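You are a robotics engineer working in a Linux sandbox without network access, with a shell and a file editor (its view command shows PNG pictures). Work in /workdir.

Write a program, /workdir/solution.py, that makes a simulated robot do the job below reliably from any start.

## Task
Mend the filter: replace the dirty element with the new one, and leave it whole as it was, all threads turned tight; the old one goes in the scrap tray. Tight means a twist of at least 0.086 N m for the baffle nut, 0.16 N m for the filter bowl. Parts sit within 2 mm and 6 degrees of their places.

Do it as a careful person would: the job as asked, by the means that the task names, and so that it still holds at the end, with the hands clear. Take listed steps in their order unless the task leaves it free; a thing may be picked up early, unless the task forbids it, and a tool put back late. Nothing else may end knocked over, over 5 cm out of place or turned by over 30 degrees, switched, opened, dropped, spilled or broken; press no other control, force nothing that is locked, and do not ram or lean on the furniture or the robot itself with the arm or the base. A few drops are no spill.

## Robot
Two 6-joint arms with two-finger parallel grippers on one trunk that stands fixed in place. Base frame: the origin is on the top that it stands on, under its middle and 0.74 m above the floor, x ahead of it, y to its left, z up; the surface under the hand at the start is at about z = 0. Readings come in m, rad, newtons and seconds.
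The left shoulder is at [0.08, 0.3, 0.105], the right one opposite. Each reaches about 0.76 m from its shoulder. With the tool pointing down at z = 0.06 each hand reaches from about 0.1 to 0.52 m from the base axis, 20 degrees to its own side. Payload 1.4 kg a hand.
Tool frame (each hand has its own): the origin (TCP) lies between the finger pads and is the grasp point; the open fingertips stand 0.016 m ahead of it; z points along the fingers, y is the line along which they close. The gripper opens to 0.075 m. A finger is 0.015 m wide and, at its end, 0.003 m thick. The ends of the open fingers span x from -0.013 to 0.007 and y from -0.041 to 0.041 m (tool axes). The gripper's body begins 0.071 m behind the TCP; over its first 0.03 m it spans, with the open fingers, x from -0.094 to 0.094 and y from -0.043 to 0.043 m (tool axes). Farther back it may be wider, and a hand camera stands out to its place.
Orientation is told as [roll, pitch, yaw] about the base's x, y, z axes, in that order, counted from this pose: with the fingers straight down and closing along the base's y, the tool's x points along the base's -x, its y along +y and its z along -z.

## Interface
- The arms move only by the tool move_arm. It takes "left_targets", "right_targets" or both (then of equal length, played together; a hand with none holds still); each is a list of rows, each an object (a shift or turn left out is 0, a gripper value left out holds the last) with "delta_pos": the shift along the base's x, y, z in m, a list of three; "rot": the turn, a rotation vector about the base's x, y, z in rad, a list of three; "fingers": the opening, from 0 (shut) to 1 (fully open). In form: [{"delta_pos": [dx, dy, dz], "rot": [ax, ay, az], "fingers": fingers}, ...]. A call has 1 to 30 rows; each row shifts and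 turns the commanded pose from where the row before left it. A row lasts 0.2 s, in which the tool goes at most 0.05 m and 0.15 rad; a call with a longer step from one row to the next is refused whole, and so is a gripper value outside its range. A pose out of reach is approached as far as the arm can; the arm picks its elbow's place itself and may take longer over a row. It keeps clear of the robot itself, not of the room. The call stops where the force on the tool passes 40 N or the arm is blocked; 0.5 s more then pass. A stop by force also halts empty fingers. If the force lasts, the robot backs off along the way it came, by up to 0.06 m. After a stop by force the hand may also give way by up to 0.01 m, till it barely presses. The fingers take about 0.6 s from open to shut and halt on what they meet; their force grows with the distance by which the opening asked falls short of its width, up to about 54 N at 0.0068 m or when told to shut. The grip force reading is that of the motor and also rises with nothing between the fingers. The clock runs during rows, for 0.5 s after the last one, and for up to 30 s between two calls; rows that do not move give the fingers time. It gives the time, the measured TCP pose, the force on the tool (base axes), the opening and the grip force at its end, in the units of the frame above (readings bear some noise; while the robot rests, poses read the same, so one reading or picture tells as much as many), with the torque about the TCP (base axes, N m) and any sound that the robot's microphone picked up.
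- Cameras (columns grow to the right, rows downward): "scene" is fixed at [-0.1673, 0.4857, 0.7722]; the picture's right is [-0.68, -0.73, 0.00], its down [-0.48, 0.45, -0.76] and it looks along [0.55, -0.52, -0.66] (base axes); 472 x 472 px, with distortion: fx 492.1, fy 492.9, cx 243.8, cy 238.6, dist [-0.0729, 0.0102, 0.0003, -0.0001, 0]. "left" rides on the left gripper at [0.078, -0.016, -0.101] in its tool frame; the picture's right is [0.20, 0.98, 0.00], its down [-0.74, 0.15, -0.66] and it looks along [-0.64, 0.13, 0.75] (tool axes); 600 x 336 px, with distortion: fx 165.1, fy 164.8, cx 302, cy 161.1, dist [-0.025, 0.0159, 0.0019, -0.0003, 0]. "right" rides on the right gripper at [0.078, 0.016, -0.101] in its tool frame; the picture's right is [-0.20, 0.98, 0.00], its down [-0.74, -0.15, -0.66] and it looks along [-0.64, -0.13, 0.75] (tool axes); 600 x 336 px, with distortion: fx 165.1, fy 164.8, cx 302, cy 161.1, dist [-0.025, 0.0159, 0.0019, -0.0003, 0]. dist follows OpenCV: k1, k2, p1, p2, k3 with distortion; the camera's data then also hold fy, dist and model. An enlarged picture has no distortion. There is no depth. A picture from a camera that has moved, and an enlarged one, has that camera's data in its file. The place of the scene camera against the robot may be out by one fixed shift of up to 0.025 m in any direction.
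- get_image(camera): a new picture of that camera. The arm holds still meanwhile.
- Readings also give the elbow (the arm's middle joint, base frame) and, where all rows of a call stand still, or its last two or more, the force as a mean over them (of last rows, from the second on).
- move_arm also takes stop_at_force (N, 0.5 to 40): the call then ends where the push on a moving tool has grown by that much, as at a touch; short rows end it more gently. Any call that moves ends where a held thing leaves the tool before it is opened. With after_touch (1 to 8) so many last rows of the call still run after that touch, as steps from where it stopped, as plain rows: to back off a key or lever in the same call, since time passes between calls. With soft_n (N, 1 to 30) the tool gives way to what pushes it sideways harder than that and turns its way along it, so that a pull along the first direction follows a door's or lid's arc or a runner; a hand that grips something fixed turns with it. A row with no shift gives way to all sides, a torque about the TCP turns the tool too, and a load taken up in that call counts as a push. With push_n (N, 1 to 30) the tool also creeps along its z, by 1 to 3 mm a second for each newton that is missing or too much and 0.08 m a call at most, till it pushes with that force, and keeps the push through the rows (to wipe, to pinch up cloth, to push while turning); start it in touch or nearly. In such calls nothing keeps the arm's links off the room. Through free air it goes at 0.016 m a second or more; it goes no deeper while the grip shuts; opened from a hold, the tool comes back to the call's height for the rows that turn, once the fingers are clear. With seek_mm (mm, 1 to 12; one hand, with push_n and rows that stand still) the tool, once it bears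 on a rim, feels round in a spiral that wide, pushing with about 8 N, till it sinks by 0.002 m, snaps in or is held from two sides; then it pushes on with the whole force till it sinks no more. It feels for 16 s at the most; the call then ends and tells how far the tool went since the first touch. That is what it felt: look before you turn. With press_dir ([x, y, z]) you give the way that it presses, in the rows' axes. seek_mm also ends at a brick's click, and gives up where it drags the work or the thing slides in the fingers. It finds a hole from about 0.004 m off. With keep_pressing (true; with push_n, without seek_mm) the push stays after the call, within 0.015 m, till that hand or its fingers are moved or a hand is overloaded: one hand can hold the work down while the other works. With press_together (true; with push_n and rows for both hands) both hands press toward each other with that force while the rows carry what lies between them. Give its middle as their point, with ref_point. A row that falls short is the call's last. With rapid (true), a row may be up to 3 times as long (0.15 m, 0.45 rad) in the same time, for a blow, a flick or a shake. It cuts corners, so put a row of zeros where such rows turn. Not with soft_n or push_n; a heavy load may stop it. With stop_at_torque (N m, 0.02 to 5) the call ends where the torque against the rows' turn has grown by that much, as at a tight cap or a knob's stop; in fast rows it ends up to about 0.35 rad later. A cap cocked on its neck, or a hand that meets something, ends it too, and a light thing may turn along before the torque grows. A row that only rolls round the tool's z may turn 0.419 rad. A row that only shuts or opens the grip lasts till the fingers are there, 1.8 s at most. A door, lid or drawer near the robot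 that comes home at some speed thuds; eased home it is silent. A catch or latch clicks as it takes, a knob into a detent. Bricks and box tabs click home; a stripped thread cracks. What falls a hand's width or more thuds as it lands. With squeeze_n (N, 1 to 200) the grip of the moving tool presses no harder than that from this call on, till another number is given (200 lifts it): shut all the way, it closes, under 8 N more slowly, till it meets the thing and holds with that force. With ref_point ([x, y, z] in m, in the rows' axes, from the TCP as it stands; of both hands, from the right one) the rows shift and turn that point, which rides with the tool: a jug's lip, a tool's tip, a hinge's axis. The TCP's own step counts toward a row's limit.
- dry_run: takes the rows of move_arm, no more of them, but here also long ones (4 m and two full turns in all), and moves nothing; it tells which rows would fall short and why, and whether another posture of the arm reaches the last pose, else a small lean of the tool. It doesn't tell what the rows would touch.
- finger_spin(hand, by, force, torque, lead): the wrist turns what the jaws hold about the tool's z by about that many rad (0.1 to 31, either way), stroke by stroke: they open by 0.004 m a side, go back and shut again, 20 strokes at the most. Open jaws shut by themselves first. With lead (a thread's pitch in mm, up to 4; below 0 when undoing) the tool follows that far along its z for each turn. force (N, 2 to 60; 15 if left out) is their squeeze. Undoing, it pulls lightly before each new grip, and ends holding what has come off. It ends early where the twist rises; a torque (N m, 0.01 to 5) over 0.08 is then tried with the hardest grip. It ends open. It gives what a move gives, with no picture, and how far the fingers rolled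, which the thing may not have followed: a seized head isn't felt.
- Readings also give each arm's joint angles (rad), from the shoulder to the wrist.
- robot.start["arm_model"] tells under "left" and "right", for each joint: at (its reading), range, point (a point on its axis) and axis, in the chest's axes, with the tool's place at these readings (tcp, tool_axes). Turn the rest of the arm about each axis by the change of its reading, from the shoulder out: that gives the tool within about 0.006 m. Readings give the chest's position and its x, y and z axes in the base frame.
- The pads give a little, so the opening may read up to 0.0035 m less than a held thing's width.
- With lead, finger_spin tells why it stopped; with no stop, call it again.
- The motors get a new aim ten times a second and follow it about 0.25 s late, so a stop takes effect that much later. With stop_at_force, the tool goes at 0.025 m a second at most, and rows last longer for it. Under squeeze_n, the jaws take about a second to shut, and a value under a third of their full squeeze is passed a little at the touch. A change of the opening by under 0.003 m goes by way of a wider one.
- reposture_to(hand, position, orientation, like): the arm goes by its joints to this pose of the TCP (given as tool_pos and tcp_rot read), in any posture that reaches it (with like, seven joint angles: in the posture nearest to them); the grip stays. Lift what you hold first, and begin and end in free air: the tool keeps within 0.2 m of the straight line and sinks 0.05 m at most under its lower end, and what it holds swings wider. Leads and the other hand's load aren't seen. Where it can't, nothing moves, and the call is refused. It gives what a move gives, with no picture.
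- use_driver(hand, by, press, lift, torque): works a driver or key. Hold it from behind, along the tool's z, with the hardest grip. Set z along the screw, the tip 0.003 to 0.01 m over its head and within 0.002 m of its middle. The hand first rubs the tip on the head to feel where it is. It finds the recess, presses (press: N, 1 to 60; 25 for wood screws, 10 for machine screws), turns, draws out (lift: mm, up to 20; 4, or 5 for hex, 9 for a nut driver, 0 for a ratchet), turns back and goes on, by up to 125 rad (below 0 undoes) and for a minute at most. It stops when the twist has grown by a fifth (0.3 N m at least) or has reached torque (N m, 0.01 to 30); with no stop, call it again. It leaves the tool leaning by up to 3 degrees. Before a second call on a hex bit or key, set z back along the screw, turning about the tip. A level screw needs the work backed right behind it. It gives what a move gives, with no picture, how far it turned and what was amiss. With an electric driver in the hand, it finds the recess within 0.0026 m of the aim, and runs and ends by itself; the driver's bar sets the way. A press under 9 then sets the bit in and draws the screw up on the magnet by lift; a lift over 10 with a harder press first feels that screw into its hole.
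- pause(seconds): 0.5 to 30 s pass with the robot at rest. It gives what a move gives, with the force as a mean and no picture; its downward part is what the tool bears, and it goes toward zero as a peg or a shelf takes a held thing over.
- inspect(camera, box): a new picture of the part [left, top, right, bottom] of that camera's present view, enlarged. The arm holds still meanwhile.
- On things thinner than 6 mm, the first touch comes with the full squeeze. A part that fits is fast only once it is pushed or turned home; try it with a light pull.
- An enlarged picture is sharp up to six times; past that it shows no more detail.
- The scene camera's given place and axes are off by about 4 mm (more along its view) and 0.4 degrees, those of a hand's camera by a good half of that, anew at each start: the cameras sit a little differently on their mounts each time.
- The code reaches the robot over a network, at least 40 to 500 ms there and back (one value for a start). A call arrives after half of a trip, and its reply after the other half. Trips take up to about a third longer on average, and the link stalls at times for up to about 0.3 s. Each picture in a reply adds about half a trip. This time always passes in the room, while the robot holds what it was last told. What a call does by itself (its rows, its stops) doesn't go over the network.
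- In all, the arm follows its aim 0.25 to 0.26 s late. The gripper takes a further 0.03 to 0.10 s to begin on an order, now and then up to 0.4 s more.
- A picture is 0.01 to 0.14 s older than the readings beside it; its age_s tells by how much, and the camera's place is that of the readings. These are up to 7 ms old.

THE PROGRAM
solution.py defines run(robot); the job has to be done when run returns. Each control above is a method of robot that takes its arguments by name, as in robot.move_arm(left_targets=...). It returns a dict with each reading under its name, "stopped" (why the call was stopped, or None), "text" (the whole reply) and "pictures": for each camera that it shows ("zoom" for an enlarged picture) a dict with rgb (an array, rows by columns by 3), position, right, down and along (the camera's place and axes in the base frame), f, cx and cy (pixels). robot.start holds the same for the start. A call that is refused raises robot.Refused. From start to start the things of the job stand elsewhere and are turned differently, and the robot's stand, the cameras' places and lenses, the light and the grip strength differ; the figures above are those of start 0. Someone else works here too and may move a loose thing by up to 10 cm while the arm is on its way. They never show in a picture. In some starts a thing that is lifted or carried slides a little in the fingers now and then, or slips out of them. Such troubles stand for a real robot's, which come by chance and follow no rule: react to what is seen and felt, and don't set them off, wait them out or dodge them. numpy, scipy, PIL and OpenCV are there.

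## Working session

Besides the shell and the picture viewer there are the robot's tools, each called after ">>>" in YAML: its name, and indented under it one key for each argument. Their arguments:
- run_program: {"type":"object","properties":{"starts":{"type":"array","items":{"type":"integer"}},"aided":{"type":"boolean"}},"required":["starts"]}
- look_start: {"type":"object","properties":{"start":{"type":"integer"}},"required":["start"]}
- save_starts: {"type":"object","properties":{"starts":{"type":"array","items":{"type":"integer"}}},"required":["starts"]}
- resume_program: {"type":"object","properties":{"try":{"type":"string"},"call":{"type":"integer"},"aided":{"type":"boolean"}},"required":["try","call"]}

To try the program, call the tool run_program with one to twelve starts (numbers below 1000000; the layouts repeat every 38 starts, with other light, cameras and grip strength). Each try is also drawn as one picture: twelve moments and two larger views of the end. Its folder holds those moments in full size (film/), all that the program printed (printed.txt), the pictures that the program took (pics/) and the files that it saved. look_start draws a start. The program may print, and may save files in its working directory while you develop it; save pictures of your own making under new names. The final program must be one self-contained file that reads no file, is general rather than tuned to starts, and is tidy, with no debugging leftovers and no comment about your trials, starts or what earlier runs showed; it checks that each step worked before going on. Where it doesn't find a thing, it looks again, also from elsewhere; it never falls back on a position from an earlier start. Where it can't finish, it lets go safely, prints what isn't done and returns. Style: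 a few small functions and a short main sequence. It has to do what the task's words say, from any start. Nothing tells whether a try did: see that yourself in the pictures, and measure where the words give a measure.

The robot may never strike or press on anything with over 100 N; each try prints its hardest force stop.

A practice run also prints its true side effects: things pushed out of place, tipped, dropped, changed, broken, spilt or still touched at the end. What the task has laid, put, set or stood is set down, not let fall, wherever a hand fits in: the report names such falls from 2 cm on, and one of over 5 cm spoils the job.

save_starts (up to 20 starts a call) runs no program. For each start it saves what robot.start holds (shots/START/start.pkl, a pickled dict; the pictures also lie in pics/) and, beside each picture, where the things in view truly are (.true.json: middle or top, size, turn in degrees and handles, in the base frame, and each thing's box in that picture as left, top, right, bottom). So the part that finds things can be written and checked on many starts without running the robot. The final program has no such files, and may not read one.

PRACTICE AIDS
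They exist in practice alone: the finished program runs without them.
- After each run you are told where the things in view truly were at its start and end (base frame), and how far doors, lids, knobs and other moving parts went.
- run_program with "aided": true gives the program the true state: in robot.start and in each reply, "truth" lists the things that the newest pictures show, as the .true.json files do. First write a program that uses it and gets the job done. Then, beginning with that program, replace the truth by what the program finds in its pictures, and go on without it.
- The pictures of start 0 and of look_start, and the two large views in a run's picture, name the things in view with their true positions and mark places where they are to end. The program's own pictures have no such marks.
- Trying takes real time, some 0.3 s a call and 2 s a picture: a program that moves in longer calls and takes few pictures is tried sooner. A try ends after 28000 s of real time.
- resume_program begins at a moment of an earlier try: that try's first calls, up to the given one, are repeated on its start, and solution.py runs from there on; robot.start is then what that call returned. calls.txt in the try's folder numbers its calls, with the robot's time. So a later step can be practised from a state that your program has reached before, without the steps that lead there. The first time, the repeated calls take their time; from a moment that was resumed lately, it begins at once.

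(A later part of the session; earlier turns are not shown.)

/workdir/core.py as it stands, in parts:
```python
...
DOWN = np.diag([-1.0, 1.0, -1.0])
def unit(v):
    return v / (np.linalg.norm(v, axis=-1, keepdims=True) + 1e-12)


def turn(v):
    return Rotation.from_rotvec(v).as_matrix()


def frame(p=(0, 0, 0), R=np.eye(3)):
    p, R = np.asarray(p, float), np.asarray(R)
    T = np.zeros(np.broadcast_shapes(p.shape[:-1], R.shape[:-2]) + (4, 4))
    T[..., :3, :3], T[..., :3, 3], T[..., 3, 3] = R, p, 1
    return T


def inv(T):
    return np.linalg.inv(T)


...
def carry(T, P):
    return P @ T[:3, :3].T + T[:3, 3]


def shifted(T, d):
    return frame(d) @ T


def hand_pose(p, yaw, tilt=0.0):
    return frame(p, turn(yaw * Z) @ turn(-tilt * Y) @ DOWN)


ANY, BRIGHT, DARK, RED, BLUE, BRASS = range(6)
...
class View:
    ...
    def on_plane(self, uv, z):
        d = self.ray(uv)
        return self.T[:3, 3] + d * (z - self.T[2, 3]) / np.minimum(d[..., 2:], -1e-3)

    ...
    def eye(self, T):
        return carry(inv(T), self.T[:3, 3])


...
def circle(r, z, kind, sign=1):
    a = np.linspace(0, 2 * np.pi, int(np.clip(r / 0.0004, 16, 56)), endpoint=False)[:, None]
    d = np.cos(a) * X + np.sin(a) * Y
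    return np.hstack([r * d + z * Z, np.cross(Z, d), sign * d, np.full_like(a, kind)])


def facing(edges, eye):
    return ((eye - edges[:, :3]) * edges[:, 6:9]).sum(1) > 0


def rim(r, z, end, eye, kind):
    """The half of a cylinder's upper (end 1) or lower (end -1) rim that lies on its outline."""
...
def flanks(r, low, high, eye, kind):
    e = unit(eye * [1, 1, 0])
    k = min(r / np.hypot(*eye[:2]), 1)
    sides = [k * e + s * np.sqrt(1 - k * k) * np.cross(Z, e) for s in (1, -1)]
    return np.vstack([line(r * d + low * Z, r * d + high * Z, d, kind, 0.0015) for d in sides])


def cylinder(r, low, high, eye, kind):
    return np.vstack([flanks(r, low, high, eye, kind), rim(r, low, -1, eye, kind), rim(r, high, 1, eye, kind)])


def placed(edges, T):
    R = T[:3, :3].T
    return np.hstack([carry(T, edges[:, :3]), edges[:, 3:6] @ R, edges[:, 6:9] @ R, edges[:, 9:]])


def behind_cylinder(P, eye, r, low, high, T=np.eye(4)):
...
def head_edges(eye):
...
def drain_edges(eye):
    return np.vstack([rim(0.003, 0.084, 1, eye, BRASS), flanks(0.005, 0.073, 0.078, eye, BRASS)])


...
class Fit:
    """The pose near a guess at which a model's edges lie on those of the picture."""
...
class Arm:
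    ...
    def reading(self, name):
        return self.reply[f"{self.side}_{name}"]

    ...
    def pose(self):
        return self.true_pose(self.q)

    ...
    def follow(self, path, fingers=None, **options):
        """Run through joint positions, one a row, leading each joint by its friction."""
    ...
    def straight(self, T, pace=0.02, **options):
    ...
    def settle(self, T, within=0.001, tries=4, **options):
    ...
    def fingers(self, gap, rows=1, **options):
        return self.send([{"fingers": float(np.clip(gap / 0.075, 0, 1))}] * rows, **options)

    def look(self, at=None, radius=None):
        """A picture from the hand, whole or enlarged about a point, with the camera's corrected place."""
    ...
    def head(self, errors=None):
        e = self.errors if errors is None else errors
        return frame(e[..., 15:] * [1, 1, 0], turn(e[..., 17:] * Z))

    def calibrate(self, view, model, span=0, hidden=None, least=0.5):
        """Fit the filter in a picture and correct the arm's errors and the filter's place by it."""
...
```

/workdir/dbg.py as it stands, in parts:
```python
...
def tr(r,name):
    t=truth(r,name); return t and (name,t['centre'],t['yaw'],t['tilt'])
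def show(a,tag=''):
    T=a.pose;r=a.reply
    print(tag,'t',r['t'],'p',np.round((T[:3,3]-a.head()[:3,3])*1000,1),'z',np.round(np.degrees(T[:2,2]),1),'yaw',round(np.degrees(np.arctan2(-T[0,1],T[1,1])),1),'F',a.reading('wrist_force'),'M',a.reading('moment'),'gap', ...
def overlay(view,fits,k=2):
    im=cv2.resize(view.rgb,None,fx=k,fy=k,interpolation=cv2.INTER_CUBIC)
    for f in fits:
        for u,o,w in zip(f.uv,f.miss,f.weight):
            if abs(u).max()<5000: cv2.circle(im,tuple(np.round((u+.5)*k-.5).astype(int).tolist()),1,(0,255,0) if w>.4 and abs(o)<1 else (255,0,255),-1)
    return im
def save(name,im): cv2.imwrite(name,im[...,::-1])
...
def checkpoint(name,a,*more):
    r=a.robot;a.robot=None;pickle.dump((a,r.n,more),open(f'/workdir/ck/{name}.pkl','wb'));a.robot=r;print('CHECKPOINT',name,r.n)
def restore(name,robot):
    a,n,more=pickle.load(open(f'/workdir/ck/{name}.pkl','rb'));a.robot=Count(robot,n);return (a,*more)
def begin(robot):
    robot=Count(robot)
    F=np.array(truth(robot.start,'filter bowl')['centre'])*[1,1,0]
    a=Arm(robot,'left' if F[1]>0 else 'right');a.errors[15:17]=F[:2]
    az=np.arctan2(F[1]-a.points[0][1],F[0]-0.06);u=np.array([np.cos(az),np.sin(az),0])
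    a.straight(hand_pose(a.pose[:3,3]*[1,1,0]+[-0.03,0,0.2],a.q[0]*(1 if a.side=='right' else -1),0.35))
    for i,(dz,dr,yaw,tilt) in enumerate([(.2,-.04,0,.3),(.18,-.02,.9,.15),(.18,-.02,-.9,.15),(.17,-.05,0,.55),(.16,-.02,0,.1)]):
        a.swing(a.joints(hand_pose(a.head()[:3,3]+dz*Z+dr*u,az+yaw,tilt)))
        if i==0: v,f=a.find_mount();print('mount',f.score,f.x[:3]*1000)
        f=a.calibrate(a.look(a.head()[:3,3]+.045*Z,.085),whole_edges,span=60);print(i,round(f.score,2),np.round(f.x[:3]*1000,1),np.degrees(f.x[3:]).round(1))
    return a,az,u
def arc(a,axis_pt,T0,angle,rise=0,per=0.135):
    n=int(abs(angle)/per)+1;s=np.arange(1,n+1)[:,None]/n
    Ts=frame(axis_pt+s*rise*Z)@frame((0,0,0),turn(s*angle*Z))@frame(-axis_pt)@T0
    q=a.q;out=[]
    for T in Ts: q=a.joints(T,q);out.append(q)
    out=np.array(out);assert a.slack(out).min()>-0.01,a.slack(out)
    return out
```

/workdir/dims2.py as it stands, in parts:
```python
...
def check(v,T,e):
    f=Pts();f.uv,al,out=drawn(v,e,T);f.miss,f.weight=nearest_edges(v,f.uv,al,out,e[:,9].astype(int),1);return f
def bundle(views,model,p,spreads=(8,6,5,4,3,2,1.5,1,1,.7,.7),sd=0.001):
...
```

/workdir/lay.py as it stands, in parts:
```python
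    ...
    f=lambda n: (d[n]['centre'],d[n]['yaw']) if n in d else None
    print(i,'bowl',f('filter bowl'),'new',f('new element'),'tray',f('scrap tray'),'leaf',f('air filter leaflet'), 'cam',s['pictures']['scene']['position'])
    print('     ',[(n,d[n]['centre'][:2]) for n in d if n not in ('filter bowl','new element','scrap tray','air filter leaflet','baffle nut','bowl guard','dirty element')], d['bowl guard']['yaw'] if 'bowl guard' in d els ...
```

View /workdir/pics/s.png

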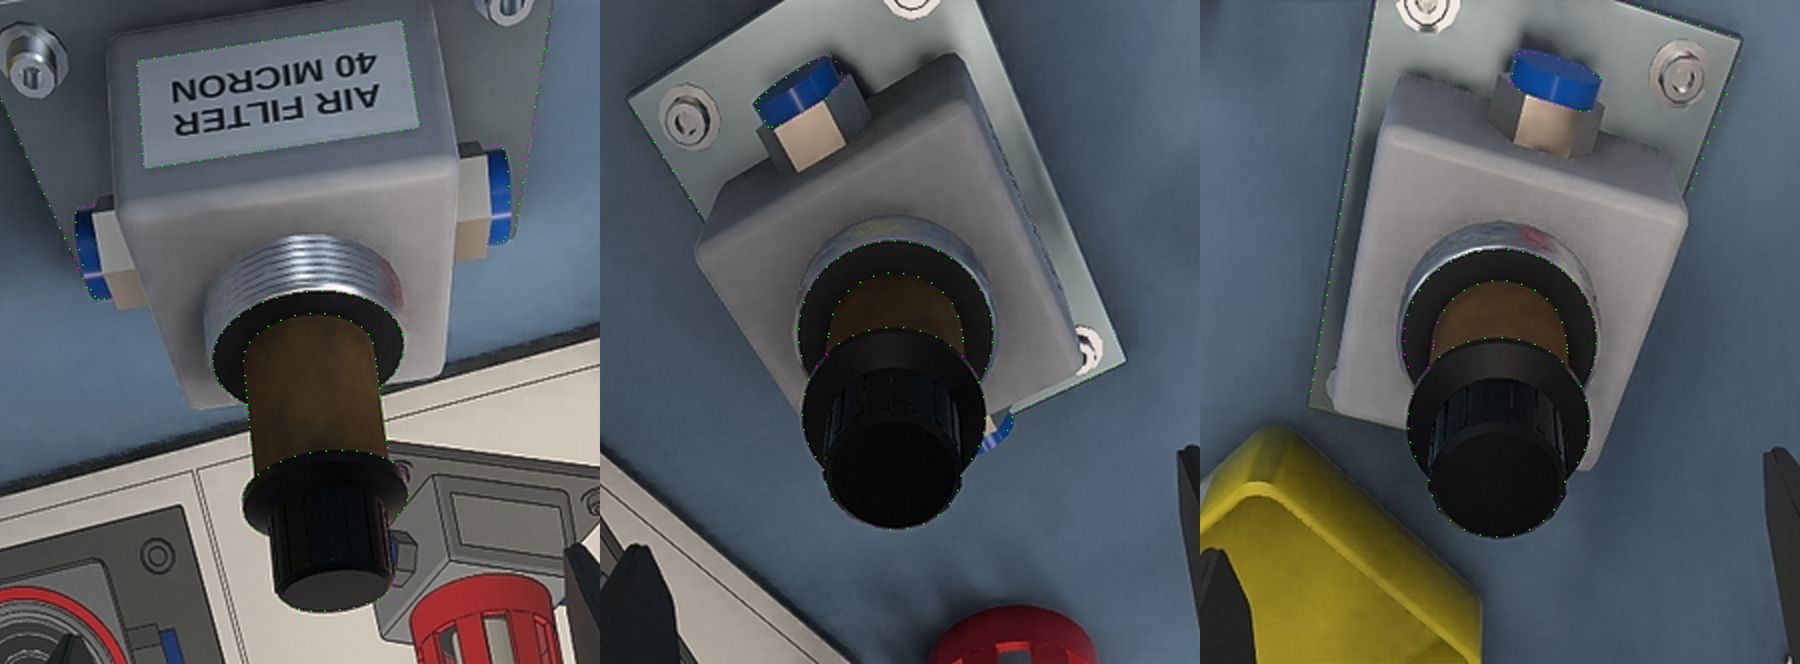

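```bash
cd /workdir && python - <<'EOF'
from PIL import Image
d='runs/011_start31/pics/'
ims=[Image.open(d+n+'_zoom.png').crop(b) for n,b in (('043',(130,0,470,332)),('075',(130,0,470,332)),('077',(130,0,470,332)),('080',(130,0,470,332)),('087',(130,0,470,332)))]
W=Image.new('RGB',(3*600,2*586))
for i,m in enumerate(ims): W.paste(m.resize((600,586),Image.BICUBIC),(i%3*600,i//3*586))
W.save('pics/s.png')
EOF
```

```text
(no output)
```

View /workdir/pics/s.png

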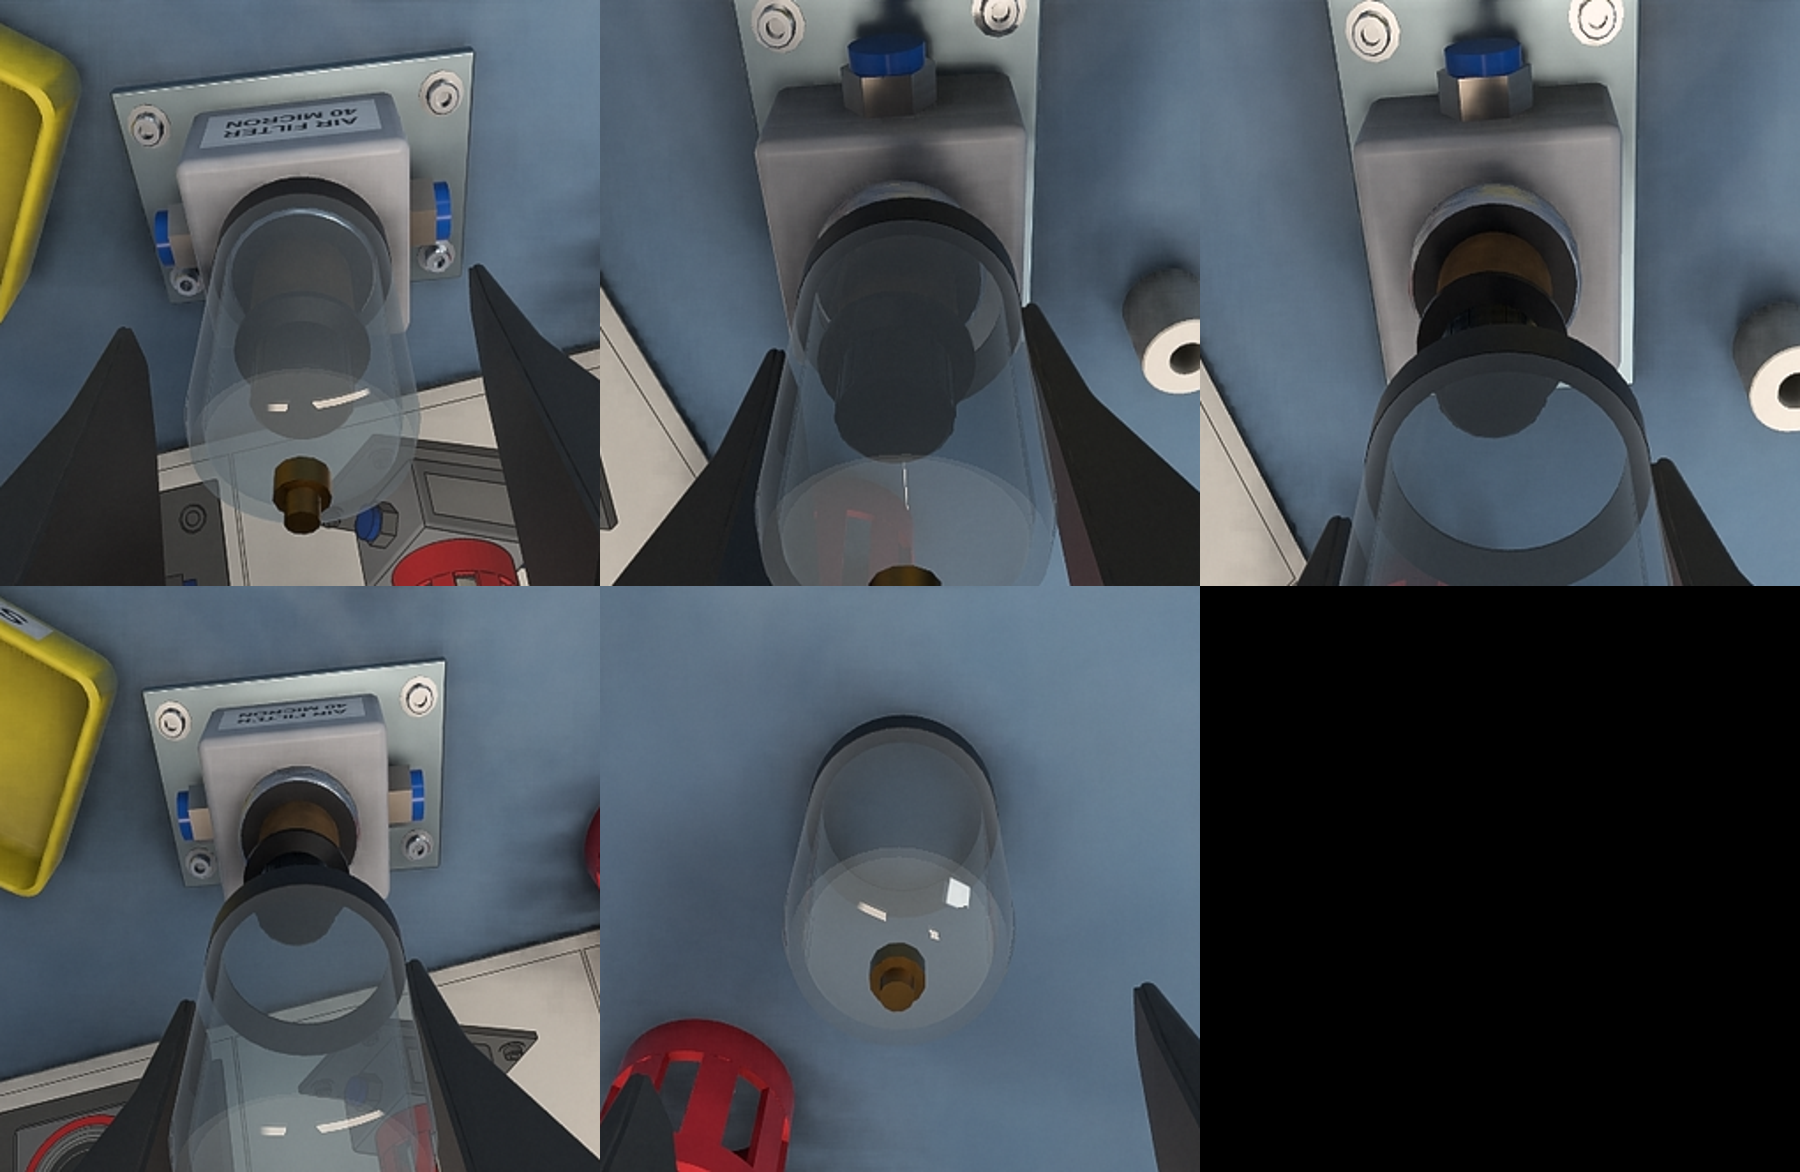

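```bash
cd /workdir && cat >> dbg.py <<'EOF'
def load(path):
    import json
    d=json.load(open(path+'.json'));d['rgb']=cv2.imread(path+'.png')[...,::-1].copy();return View(d)
EOF
cat > /tmp/t.py <<'EOF'
import sys; sys.path.insert(0,'/workdir')
from dims2 import *
a,n,(az,u)=pickle.load(open('/workdir/ck/bowloff31.pkl','rb'))
d='/workdir/runs/011_start31/pics/'
def model(p,eye,k=0):
    ro,ri,h,rw,hw,rd,hd=p
    outer=rim(ro,0,-1,eye,DARK)
    up=circle(ro,h,DARK);up=up[facing(up,eye)];up[:,6:9]=Z
    i0=circle(ri,0,DARK,-1);i0=i0[facing(i0,eye)]
    i1=circle(ri,h,DARK,-1);i1=i1[~facing(i1,eye)]
    i=np.vstack([i0,i1]);side=abs(i[:,:3]@np.cross(Z,unit(eye*[1,1,0])))<.016
    far=rim(ro,h,1,eye,DARK)
    return np.vstack([outer,up,i[side],far,flanks(rw,.012,.06,eye,ANY),circle(rd,hd,BRIGHT),drain_edges(eye)])
p0=[.022,.019,.008,.022,.07,.0195,.069]
views=[]
for n in ('075','077','080','087'):
    v=load(d+n+'_zoom')
    if n!='087': T=v.T@inv(a.true_mount)@frame([-0.003,0,0.036],DOWN)
    else: T=frame(v.on_plane([300,130],0.0))
    f=Fit(v,lambda e:model(p0,e),T,[.004,.004,.004,.05,.05,1e-4],span=40,spread=8);print(f.score,f.x.round(4));views.append((v,f.T))
p,views=bundle(views,model,p0,sd=[1e-5,.002,.002,.001,.001,.002,.003]);print((p*1000).round(2))
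ims=[overlay(v,[check(v,T,model(p,v.eye(T)))],2)[:,350:850] for v,T in views]
save('/workdir/pics/s.png',np.hstack(ims)[::1])
EOF
python /tmp/t.py
```

```text
0.5974151764682789 [-0.0007 -0.0001 -0.0002 -0.0008 -0.0179 -0.    ]
0.6998348 [-0.0019  0.0003  0.0008  0.014   0.0259 -0.    ]
0.6703818755624182 [-0.0009 -0.     -0.0003 -0.0004 -0.0148 -0.    ]
0.5340798177432604 [ 0.0002  0.0004 -0.0011 -0.01   -0.0143  0.    ]
sd [0.   0.09 0.23 0.05 1.   0.13 0.48]
[22.   19.04  9.26 21.98 70.   19.84 69.69]
```

View /workdir/pics/s.png

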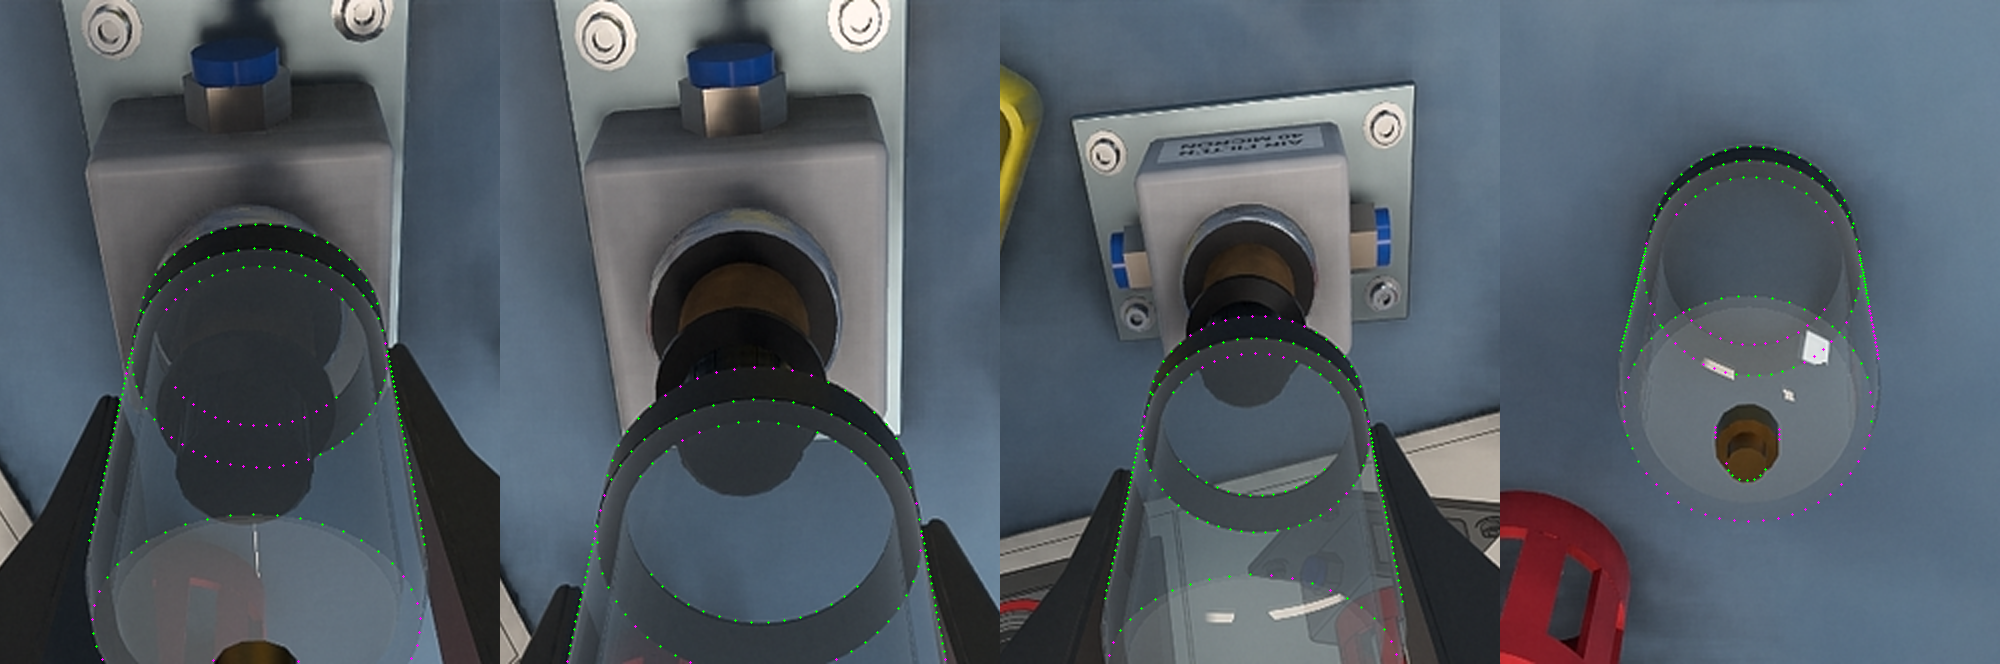

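```bash
cd /workdir && cat > parts.py <<'EOF'
from dbg import *

def near(edges, eye): return edges[facing(edges, eye)]
def far(edges, eye): return edges[~facing(edges, eye)]

def nut_edges(eye):
    flange = np.vstack([rim(0.0144, 0, -1, eye, DARK), rim(0.0144, 0.002, 1, eye, DARK)])
    flange = flange[~behind_cylinder(flange[:, :3], eye, 0.0105, 0.004, 0.018)]
    knob = np.vstack([rim(0.01, 0.0174, 1, eye, DARK), flanks(0.01, 0.006, 0.017, eye, DARK)])
    beyond = knob[:, :3] + (knob[:, :3] - eye) * (knob[:, 2:3] - 0.002) / (eye[2] - knob[:, 2:3])
    return np.vstack([flange, knob[np.hypot(*beyond[:, :2].T) > 0.0148]])

def element_edges(eye):
    return np.vstack([cylinder(0.012, 0, 0.028, eye, ANY), near(circle(0.012, 0.028, ANY), eye), circle(0.005, 0.028, ANY)])

def bowl_edges(eye):
    upper = near(circle(0.022, 0.0092, DARK), eye)
    upper[:, 6:9] = Z
    inner = np.vstack([near(circle(0.019, 0, DARK, -1), eye), far(circle(0.019, 0.0092, DARK, -1), eye)])
    inner = inner[abs(inner[:, :3] @ np.cross(Z, unit(eye * [1, 1, 0]))) < 0.016]
    return np.vstack([rim(0.022, 0, -1, eye, DARK), upper, inner, rim(0.022, 0.0092, 1, eye, DARK),
                      flanks(0.022, 0.012, 0.06, eye, ANY), near(circle(0.02, 0.07, BRIGHT), eye), drain_edges(eye)])

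class Part:
    def __init__(self, name, edges, radius, height, width, grip, squeeze, seat, clear):
        self.name, self.edges, self.radius, self.height, self.width = name, edges, radius, height, width
        self.grip, self.squeeze, self.seat, self.clear = grip, squeeze, seat, clear
        self.T = self.held = None

guard = Part('bowl guard', guard_edges, .026, .06, .0512, .044, 20, .044, .128)
bowl = Part('filter bowl', bowl_edges, .022, .084, .0432, .030, 20, .044, .100)
nut = Part('baffle nut', nut_edges, .0145, .018, .0192, .0225, 15, .082, .092)
old = Part('dirty element', element_edges, .012, .028, .0232, .023, 10, .054, .092)
new = Part('new element', element_edges, .012, .028, .0232, .023, 10, .054, .092)

def filter_edges(on):
    def model(eye):
        edges = np.vstack([head_edges(eye), circle(0.0174, 0.054, DARK)])
        if bowl in on: edges = head_edges(eye)
        edges = edges[~behind_cylinder(edges[:, :3], eye, 0.017, 0.044, 0.0535)]
        if not on: edges = edges[~behind_cylinder(edges[:, :3], eye, 0.0045, 0.054, 0.092)]
        for p in on:
            edges = edges[~behind_cylinder(edges[:, :3], eye, p.radius + .0005, p.seat, p.seat + p.height)]
        if on:
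            p = on[-1]
            edges = np.vstack([edges, placed(p.edges(eye - p.seat * Z), frame(p.seat * Z))])
        return edges
    return model

def behind_held(a, part):
    return lambda P, view: behind_cylinder(P, view.T[:3, 3], part.radius + 0.001, 0, part.height, a.pose @ part.held)

def see_held(a, part, view, span=0):
    R = part.held[:3, :3].T
    A = np.kron(np.eye(2), R)
    doubt = A @ np.diag([.003, .0005, .003, .01, .06, .01]) ** 2 @ A.T
    fit = Fit(view, part.edges, a.pose @ part.held, doubt, span)
    if fit.score > .4: part.held = inv(a.pose) @ fit.T
    return fit

def upright(T):
    return frame(T[:3, 3], turn(np.arctan2(T[1, 0], T[0, 0]) * Z))
EOF
cat > solution.py <<'EOF'
import sys; sys.path.insert(0,'/workdir')
from parts import *
N=[0]
def pic(tag,v,fits):
    N[0]+=1;save(f'o{N[0]:02d}_{tag}.png',overlay(v,fits));print(tag,[(round(float(f.score),2),(f.x[:3]*1000).round(1).tolist(),np.degrees(f.x[3:5]).round(1).tolist()) for f in fits])
def run(robot):
    a,az,u=restore('nutoff31',robot)
    def grasp(part,T,yaw,tilt=0): return frame(T[:3,3],turn(yaw*Z))@hand_pose([-0.001 if part is nut else -0.002,0,part.grip],0,tilt)
    def where(part,p,yaw):
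        d=part.T if False else None
        R=(a.pose@part.held);R0=R[:3,:3];fix=turn(np.cross(R0[:,2],Z))@R0
        T=frame(p,fix)@inv(part.held);y=np.arctan2(-T[0,1],T[1,1])
        return frame(p,turn((yaw-y)*Z)@fix)@inv(part.held)
    def over(T,z): return frame([T[0,3],T[1,3],z],T[:3,:3])
    def pick(part,yaw,tilt=0,up=.15):
        G=grasp(part,part.T,yaw,tilt)
        a.straight(over(G,up));a.straight(shifted(G,min(.045,up-G[2,3])*Z),fingers=1.)
        v=a.look(carry(part.T,Z*part.height/2),.05);f=Fit(v,part.edges,part.T,[.006,.006,.004,.01,.01,1e-4],span=40);pic('find',v,[f]);part.T=upright(f.T)
        G=grasp(part,part.T,yaw,tilt);a.settle(shifted(G,.01*Z),tries=1);a.settle(G,pace=.005,tries=2)
        a.fingers(0,squeeze_n=part.squeeze);show(a,'gripped');part.held=inv(a.pose)@part.T
        v=a.look(carry(part.T,Z*part.height/2),.045);pic('held',v,[see_held(a,part,v,15)])
    def put(part,p,yaw):
        T=where(part,np.array(p),yaw);a.straight(over(T,a.pose[2,3]));a.straight(shifted(T,.012*Z));a.straight(shifted(T,-.004*Z),pace=.004);show(a,'put')
        part.T=upright(a.pose@part.held);print('foot',part.T[:3,3]);a.fingers(part.width+.016);a.straight(shifted(a.pose,.05*Z))
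        v=a.look(carry(part.T,Z*part.height/2),.05);f=Fit(v,part.edges,part.T,[.006,.006,.004,.01,.01,1e-4],span=20);pic('stands',v,[f]);part.T=upright(f.T);print(tr(a.reply,part.name))
    def err(part): return ((a.pose@part.held)[:3,3]-a.head()[:3,3])*1000
    def measure(part,on):
        F=a.head()[:3,3];v=a.look(F+(.05 if part in (nut,new) else .07)*Z,.06 if part in (nut,new) else .085)
        f=a.calibrate(v,filter_edges(on),hidden=behind_held(a,part),least=.4);g=see_held(a,part,v);pic('align',v,[f,g]);print('   err',err(part).round(2),'tilt',np.degrees((a.pose@part.held)[:2,2]).round(1),tr(a.reply,part.name))
    def goto(part,z,off,yaw,tries=4,**k):
        for _ in range(tries):
            a.straight(where(part,a.head()[:3,3]+z*Z+off,yaw),**k);e=err(part)-1000*np.array(off);print('   moved',e.round(2),'F',a.reading('wrist_force'))
            if np.hypot(*e[:2])<.35: break
    def probe(part,on,yaw,top,depth,offs):
        for o in offs:
            off=np.array([0,o/1000,0]);goto(part,top+.004,off,yaw);measure(part,on);goto(part,top+.004,off,yaw,tries=2)
            goto(part,top-depth,off,yaw,tries=1,pace=.003);print('PROBE',part.name,o,err(part).round(2));measure(part,on)
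            if err(part)[2]<1000*(top-depth*.45): return
    F=a.head()[:3,3]
    nut.held=frame([0,0,.0235],DOWN);v=a.look(carry(a.pose,.015*Z),.035);pic('nut',v,[see_held(a,nut,v,25)])
    put(nut,[.24,-.31,0],az)
    old.T=a.head()@frame(old.seat*Z);a.straight(over(a.pose,.135));pick(old,az,up=.135)
    a.straight(shifted(a.pose,.048*Z),pace=.008);show(a,'old up')
    put(old,[.285,-.39,.004],az-.5);a.straight(over(a.pose,.12))
    new.T=frame([.247,-.231,0]);pick(new,az+.3,up=.135);a.straight(over(a.pose,.125))
    goto(new,.1,np.zeros(3),az,tries=1);measure(new,[])
    probe(new,[],az,.092,.008,[3,2,1.5,1,.5,0])
    goto(new,.051,np.zeros(3),az,tries=1,pace=.005);show(a,'seated');a.fingers(.04);a.straight(over(a.pose,.135));a.look(F+.06*Z,.05);print(tr(a.reply,new.name))
    pick(nut,az,up=.135);a.straight(over(a.pose,.125));goto(nut,.1,np.zeros(3),az,tries=1)
    a.follow(arc(a,a.head()[:3,3],a.pose,1.9));measure(nut,[new])
    probe(nut,[new],az+1.9,.092,.007,[3,2,1,0])
    for i in range(3):
        F=a.head()[:3,3]
        a.follow(arc(a,F,shifted(a.pose,-.003*Z),-3.8,-.001));show(a,'nut turned');z0=a.pose[2,3]
        a.straight(shifted(a.pose,.007*Z),pace=.004);show(a,'pull');a.look(F+.08*Z,.04);print(tr(a.reply,nut.name))
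        if a.pose[2,3]-z0>.004: goto(nut,.097,np.zeros(3),az-1.9,tries=1);a.follow(arc(a,F,a.pose,3.8));goto(nut,.097,np.zeros(3),az+1.9);goto(nut,.085,np.zeros(3),az+1.9,tries=1,pace=.003);continue
        break
    z=.1115
    def at(yaw,z): return frame(a.head()[:3,3],turn((az+yaw)*Z))@hand_pose([-.001,0,z],0)
    for i in range(11):
        a.straight(at(-1.9,z),fingers=.6);a.follow(arc(a,F,at(-1.9,z),3.8,per=.4),rapid=True);a.settle(at(1.9,z),tries=1)
        a.fingers(0,squeeze_n=5)
        a.follow(arc(a,F,at(1.9,z),-3.8,-.0008,per=.4),rapid=True);show(a,'in');a.look(F+.08*Z,.04);print(tr(a.reply,nut.name))
        z=max(z-.00076,.1045)
    a.straight(at(-1.9,z),fingers=.6);a.follow(arc(a,F,at(-1.9,z),3.8,per=.4),rapid=True);a.settle(at(1.9,z),tries=2)
    y=1.9
    for sq in (0,4,6,8,12,16,22,30):
        a.fingers(0 if sq else .04,squeeze_n=sq or 4);a.follow(arc(a,F,at(y,z),-.45,per=.09));y-=.45;show(a,f'squeeze {sq}');a.look(F+.08*Z,.04);print(tr(a.reply,nut.name))
    a.fingers(.05);a.straight(over(a.pose,.135))
    checkpoint('nuton31',a,az,u)
EOF
```

```text
(no output)
```

>>> resume_program:
  try: "013_start31"
  call: 164
  aided: true

```text
start 31: the program ran to its end; ended at 706 s after 204 calls; force stops 0; side effects: none; picture: runs/014_start31/film.png
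truly, at the start (base frame, m): new element middle [0.244, -0.233, 0.014], turned -7.0 degrees; baffle nut middle [0.318, -0.275, 0.091], turned -90.0 degrees; filter bowl middle [0.318, -0.275, 0.086], turned -90.0 degrees; bowl guard middle [0.318, -0.275, 0.074], turned -90.0 degrees; dirty element middle [0.318, -0.275, 0.068], turned -90.0 degrees; scrap tray top [0.282, -0.392, 0.004], turned 56.0 degrees; air filter leaflet middle [0.502, -0.246, 0.133], turned -78.0 degrees; buzzer middle [0.368, 0.16, 0.014], turned 90.0 degrees; signal tower leaflet middle [0.587, 0.285, 0.133], turned -90.0 degrees; red lens middle [0.248, 0.18, 0.029], turned 90.0 degrees; scrap tray middle [0.282, -0.392, 0.015], turned -124.0 degrees; green lens middle [0.278, 0.095, 0.029], turned 90.0 degrees
truly, at the end (base frame, m): new element middle [0.318, -0.275, 0.068], turned -145.0 degrees; baffle nut middle [0.357, -0.411, 0.012], turned 43.0 degrees; filter bowl middle [0.251, -0.122, 0.042], turned -139.0 degrees; bowl guard middle [0.349, -0.144, 0.03], turned -90.0 degrees; dirty element middle [0.281, -0.389, 0.018], turned -118.0 degrees; scrap tray top [0.282, -0.392, 0.004], turned 56.0 degrees; buzzer middle [0.368, 0.16, 0.014], turned 90.0 degrees; scrap tray middle [0.282, -0.392, 0.015], turned -124.0 degrees; signal tower leaflet middle [0.587, 0.285, 0.133], turned -90.0 degrees; air filter leaflet middle [0.502, -0.246, 0.133], turned -78.0 degrees; red lens middle [0.248, 0.18, 0.029], turned 90.0 degrees; green lens middle [0.278, 0.095, 0.029], turned 90.0 degrees
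yaw -103.3 F [4.4, 0.7, 1.4] M [0.02, -0.01, 0.08] gap 0.0 12.1 
('baffle nut', [0.357, -0.411, 0.012], 43.0, 106)
in t 598.9 p [  0.8   2.6 107.8] z [ 0.1 -0.1] yaw -103.4 F [-1.2, -0.5, -1.4] M [0.05, -0.08, 0.09] gap 0.0006 0.0 
('baffle nut', [0.357, -0.411, 0.012], 43.0, 106)
in t 611.2 p [  1.5  -0.8 106.9] z [ 0.2 -0.3] yaw -103.4 F [-0.3, 0.0, 0.5] M [-0.01, -0.08, 0.04] gap 0.0 8.4 
('baffle nut', [0.357, -0.411, 0.012], 43.0, 106)
in t 623.5 p [  0.5   0.9 106.8] z [ 0.  -0.3] yaw -103.0 F [0.5, 0.8, 0.0] M [-0.06, -0.08, 0.07] gap 0.0 6.6 
('baffle nut', [0.357, -0.411, 0.012], 43.0, 106)
in t 636.8 p [  0.4   0.3 105.3] z [-1.2 -0.5] yaw -101.8 F [2.4, -0.2, 2.7] M [-0.1, -0.04, 0.3] gap 0.0072 42.8 
('baffle nut', [0.357, -0.411, 0.012], 43.0, 106)
in t 649.7 p [  0.2   0.2 105.1] z [-1.  -0.6] yaw -103.5 F [4.9, -0.4, 1.9] M [-0.09, 0.02, 0.08] gap 0.0074 4.9 
('baffle nut', [0.357, -0.411, 0.012], 43.0, 106)
in t 662.2 p [ -0.2   0.5 104.1] z [-0.  -0.6] yaw -103.5 F [3.9, 0.3, 2.1] M [-0.04, -0.07, 0.06] gap 0.0074 2.9 
('baffle nut', [0.357, -0.411, 0.012], 43.0, 106)
squeeze 0 t 673.6 p [  2.1  -2.6 104.2] z [-0.  -0.4] yaw 89.1 F [-6.2, -0.5, -3.2] M [-0.04, -0.01, 0.11] gap 0.0398 0.1 
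('baffle nut', [0.357, -0.411, 0.012], 43.0, 106)
squeeze 4 t 679.6 p [ -1.3  -1.6 104.1] z [-0.2 -0.8] yaw 65.2 F [-4.1, -1.1, 0.6] M [0.0, 0.04, 0.37] gap 0.0072 34.9 
('baffle nut', [0.357, -0.411, 0.012], 43.0, 106)
squeeze 6 t 683.4 p [ -1.4  -0.4 103.9] z [ 0.2 -0.4] yaw 37.4 F [-4.5, 0.8, 0.2] M [-0.05, 0.03, 0.31] gap 0.007 34.2 
('baffle nut', [0.357, -0.411, 0.012], 43.0, 106)
squeeze 8 t 687.2 p [ -0.3  -0.2 104.2] z [-0.  -0.4] yaw 11.5 F [-3.8, -0.8, -1.3] M [0.18, 0.0, 0.33] gap 0.0072 34.8 
('baffle nut', [0.357, -0.411, 0.012], 43.0, 106)
squeeze 12 t 691.0 p [  0.5  -0.5 104.5] z [ 1.  -0.5] yaw -15.2 F [4.3, -0.6, 0.7] M [0.05, 0.12, 0.31] gap 0.0072 34.5 
('baffle nut', [0.357, -0.411, 0.012], 43.0, 106)
squeeze 16 t 695.0 p [ -0.1  -1.  104.5] z [ 0.7 -0.5] yaw -40.1 F [-1.0, -1.0, 0.2] M [0.08, -0.06, 0.26] gap 0.0072 34.0 
('baffle nut', [0.357, -0.411, 0.012], 43.0, 106)
squeeze 22 t 698.8 p [ -0.9  -0.5 104.5] z [ 0.2 -0.4] yaw -66.2 F [0.6, -1.1, 0.0] M [0.09, -0.1, 0.28] gap 0.0072 35.0 
('baffle nut', [0.357, -0.411, 0.012], 43.0, 106)
squeeze 30 t 702.6 p [ -0.6   0.8 104.6] z [ 0.7 -0.3] yaw -91.8 F [3.1, -1.4, 2.3] M [-0.14, 0.06, 0.32] gap 0.0074 34.8 
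('baffle nut', [0.357, -0.411, 0.012], 43.0, 106)
CHECKPOINT nuton31 368
```

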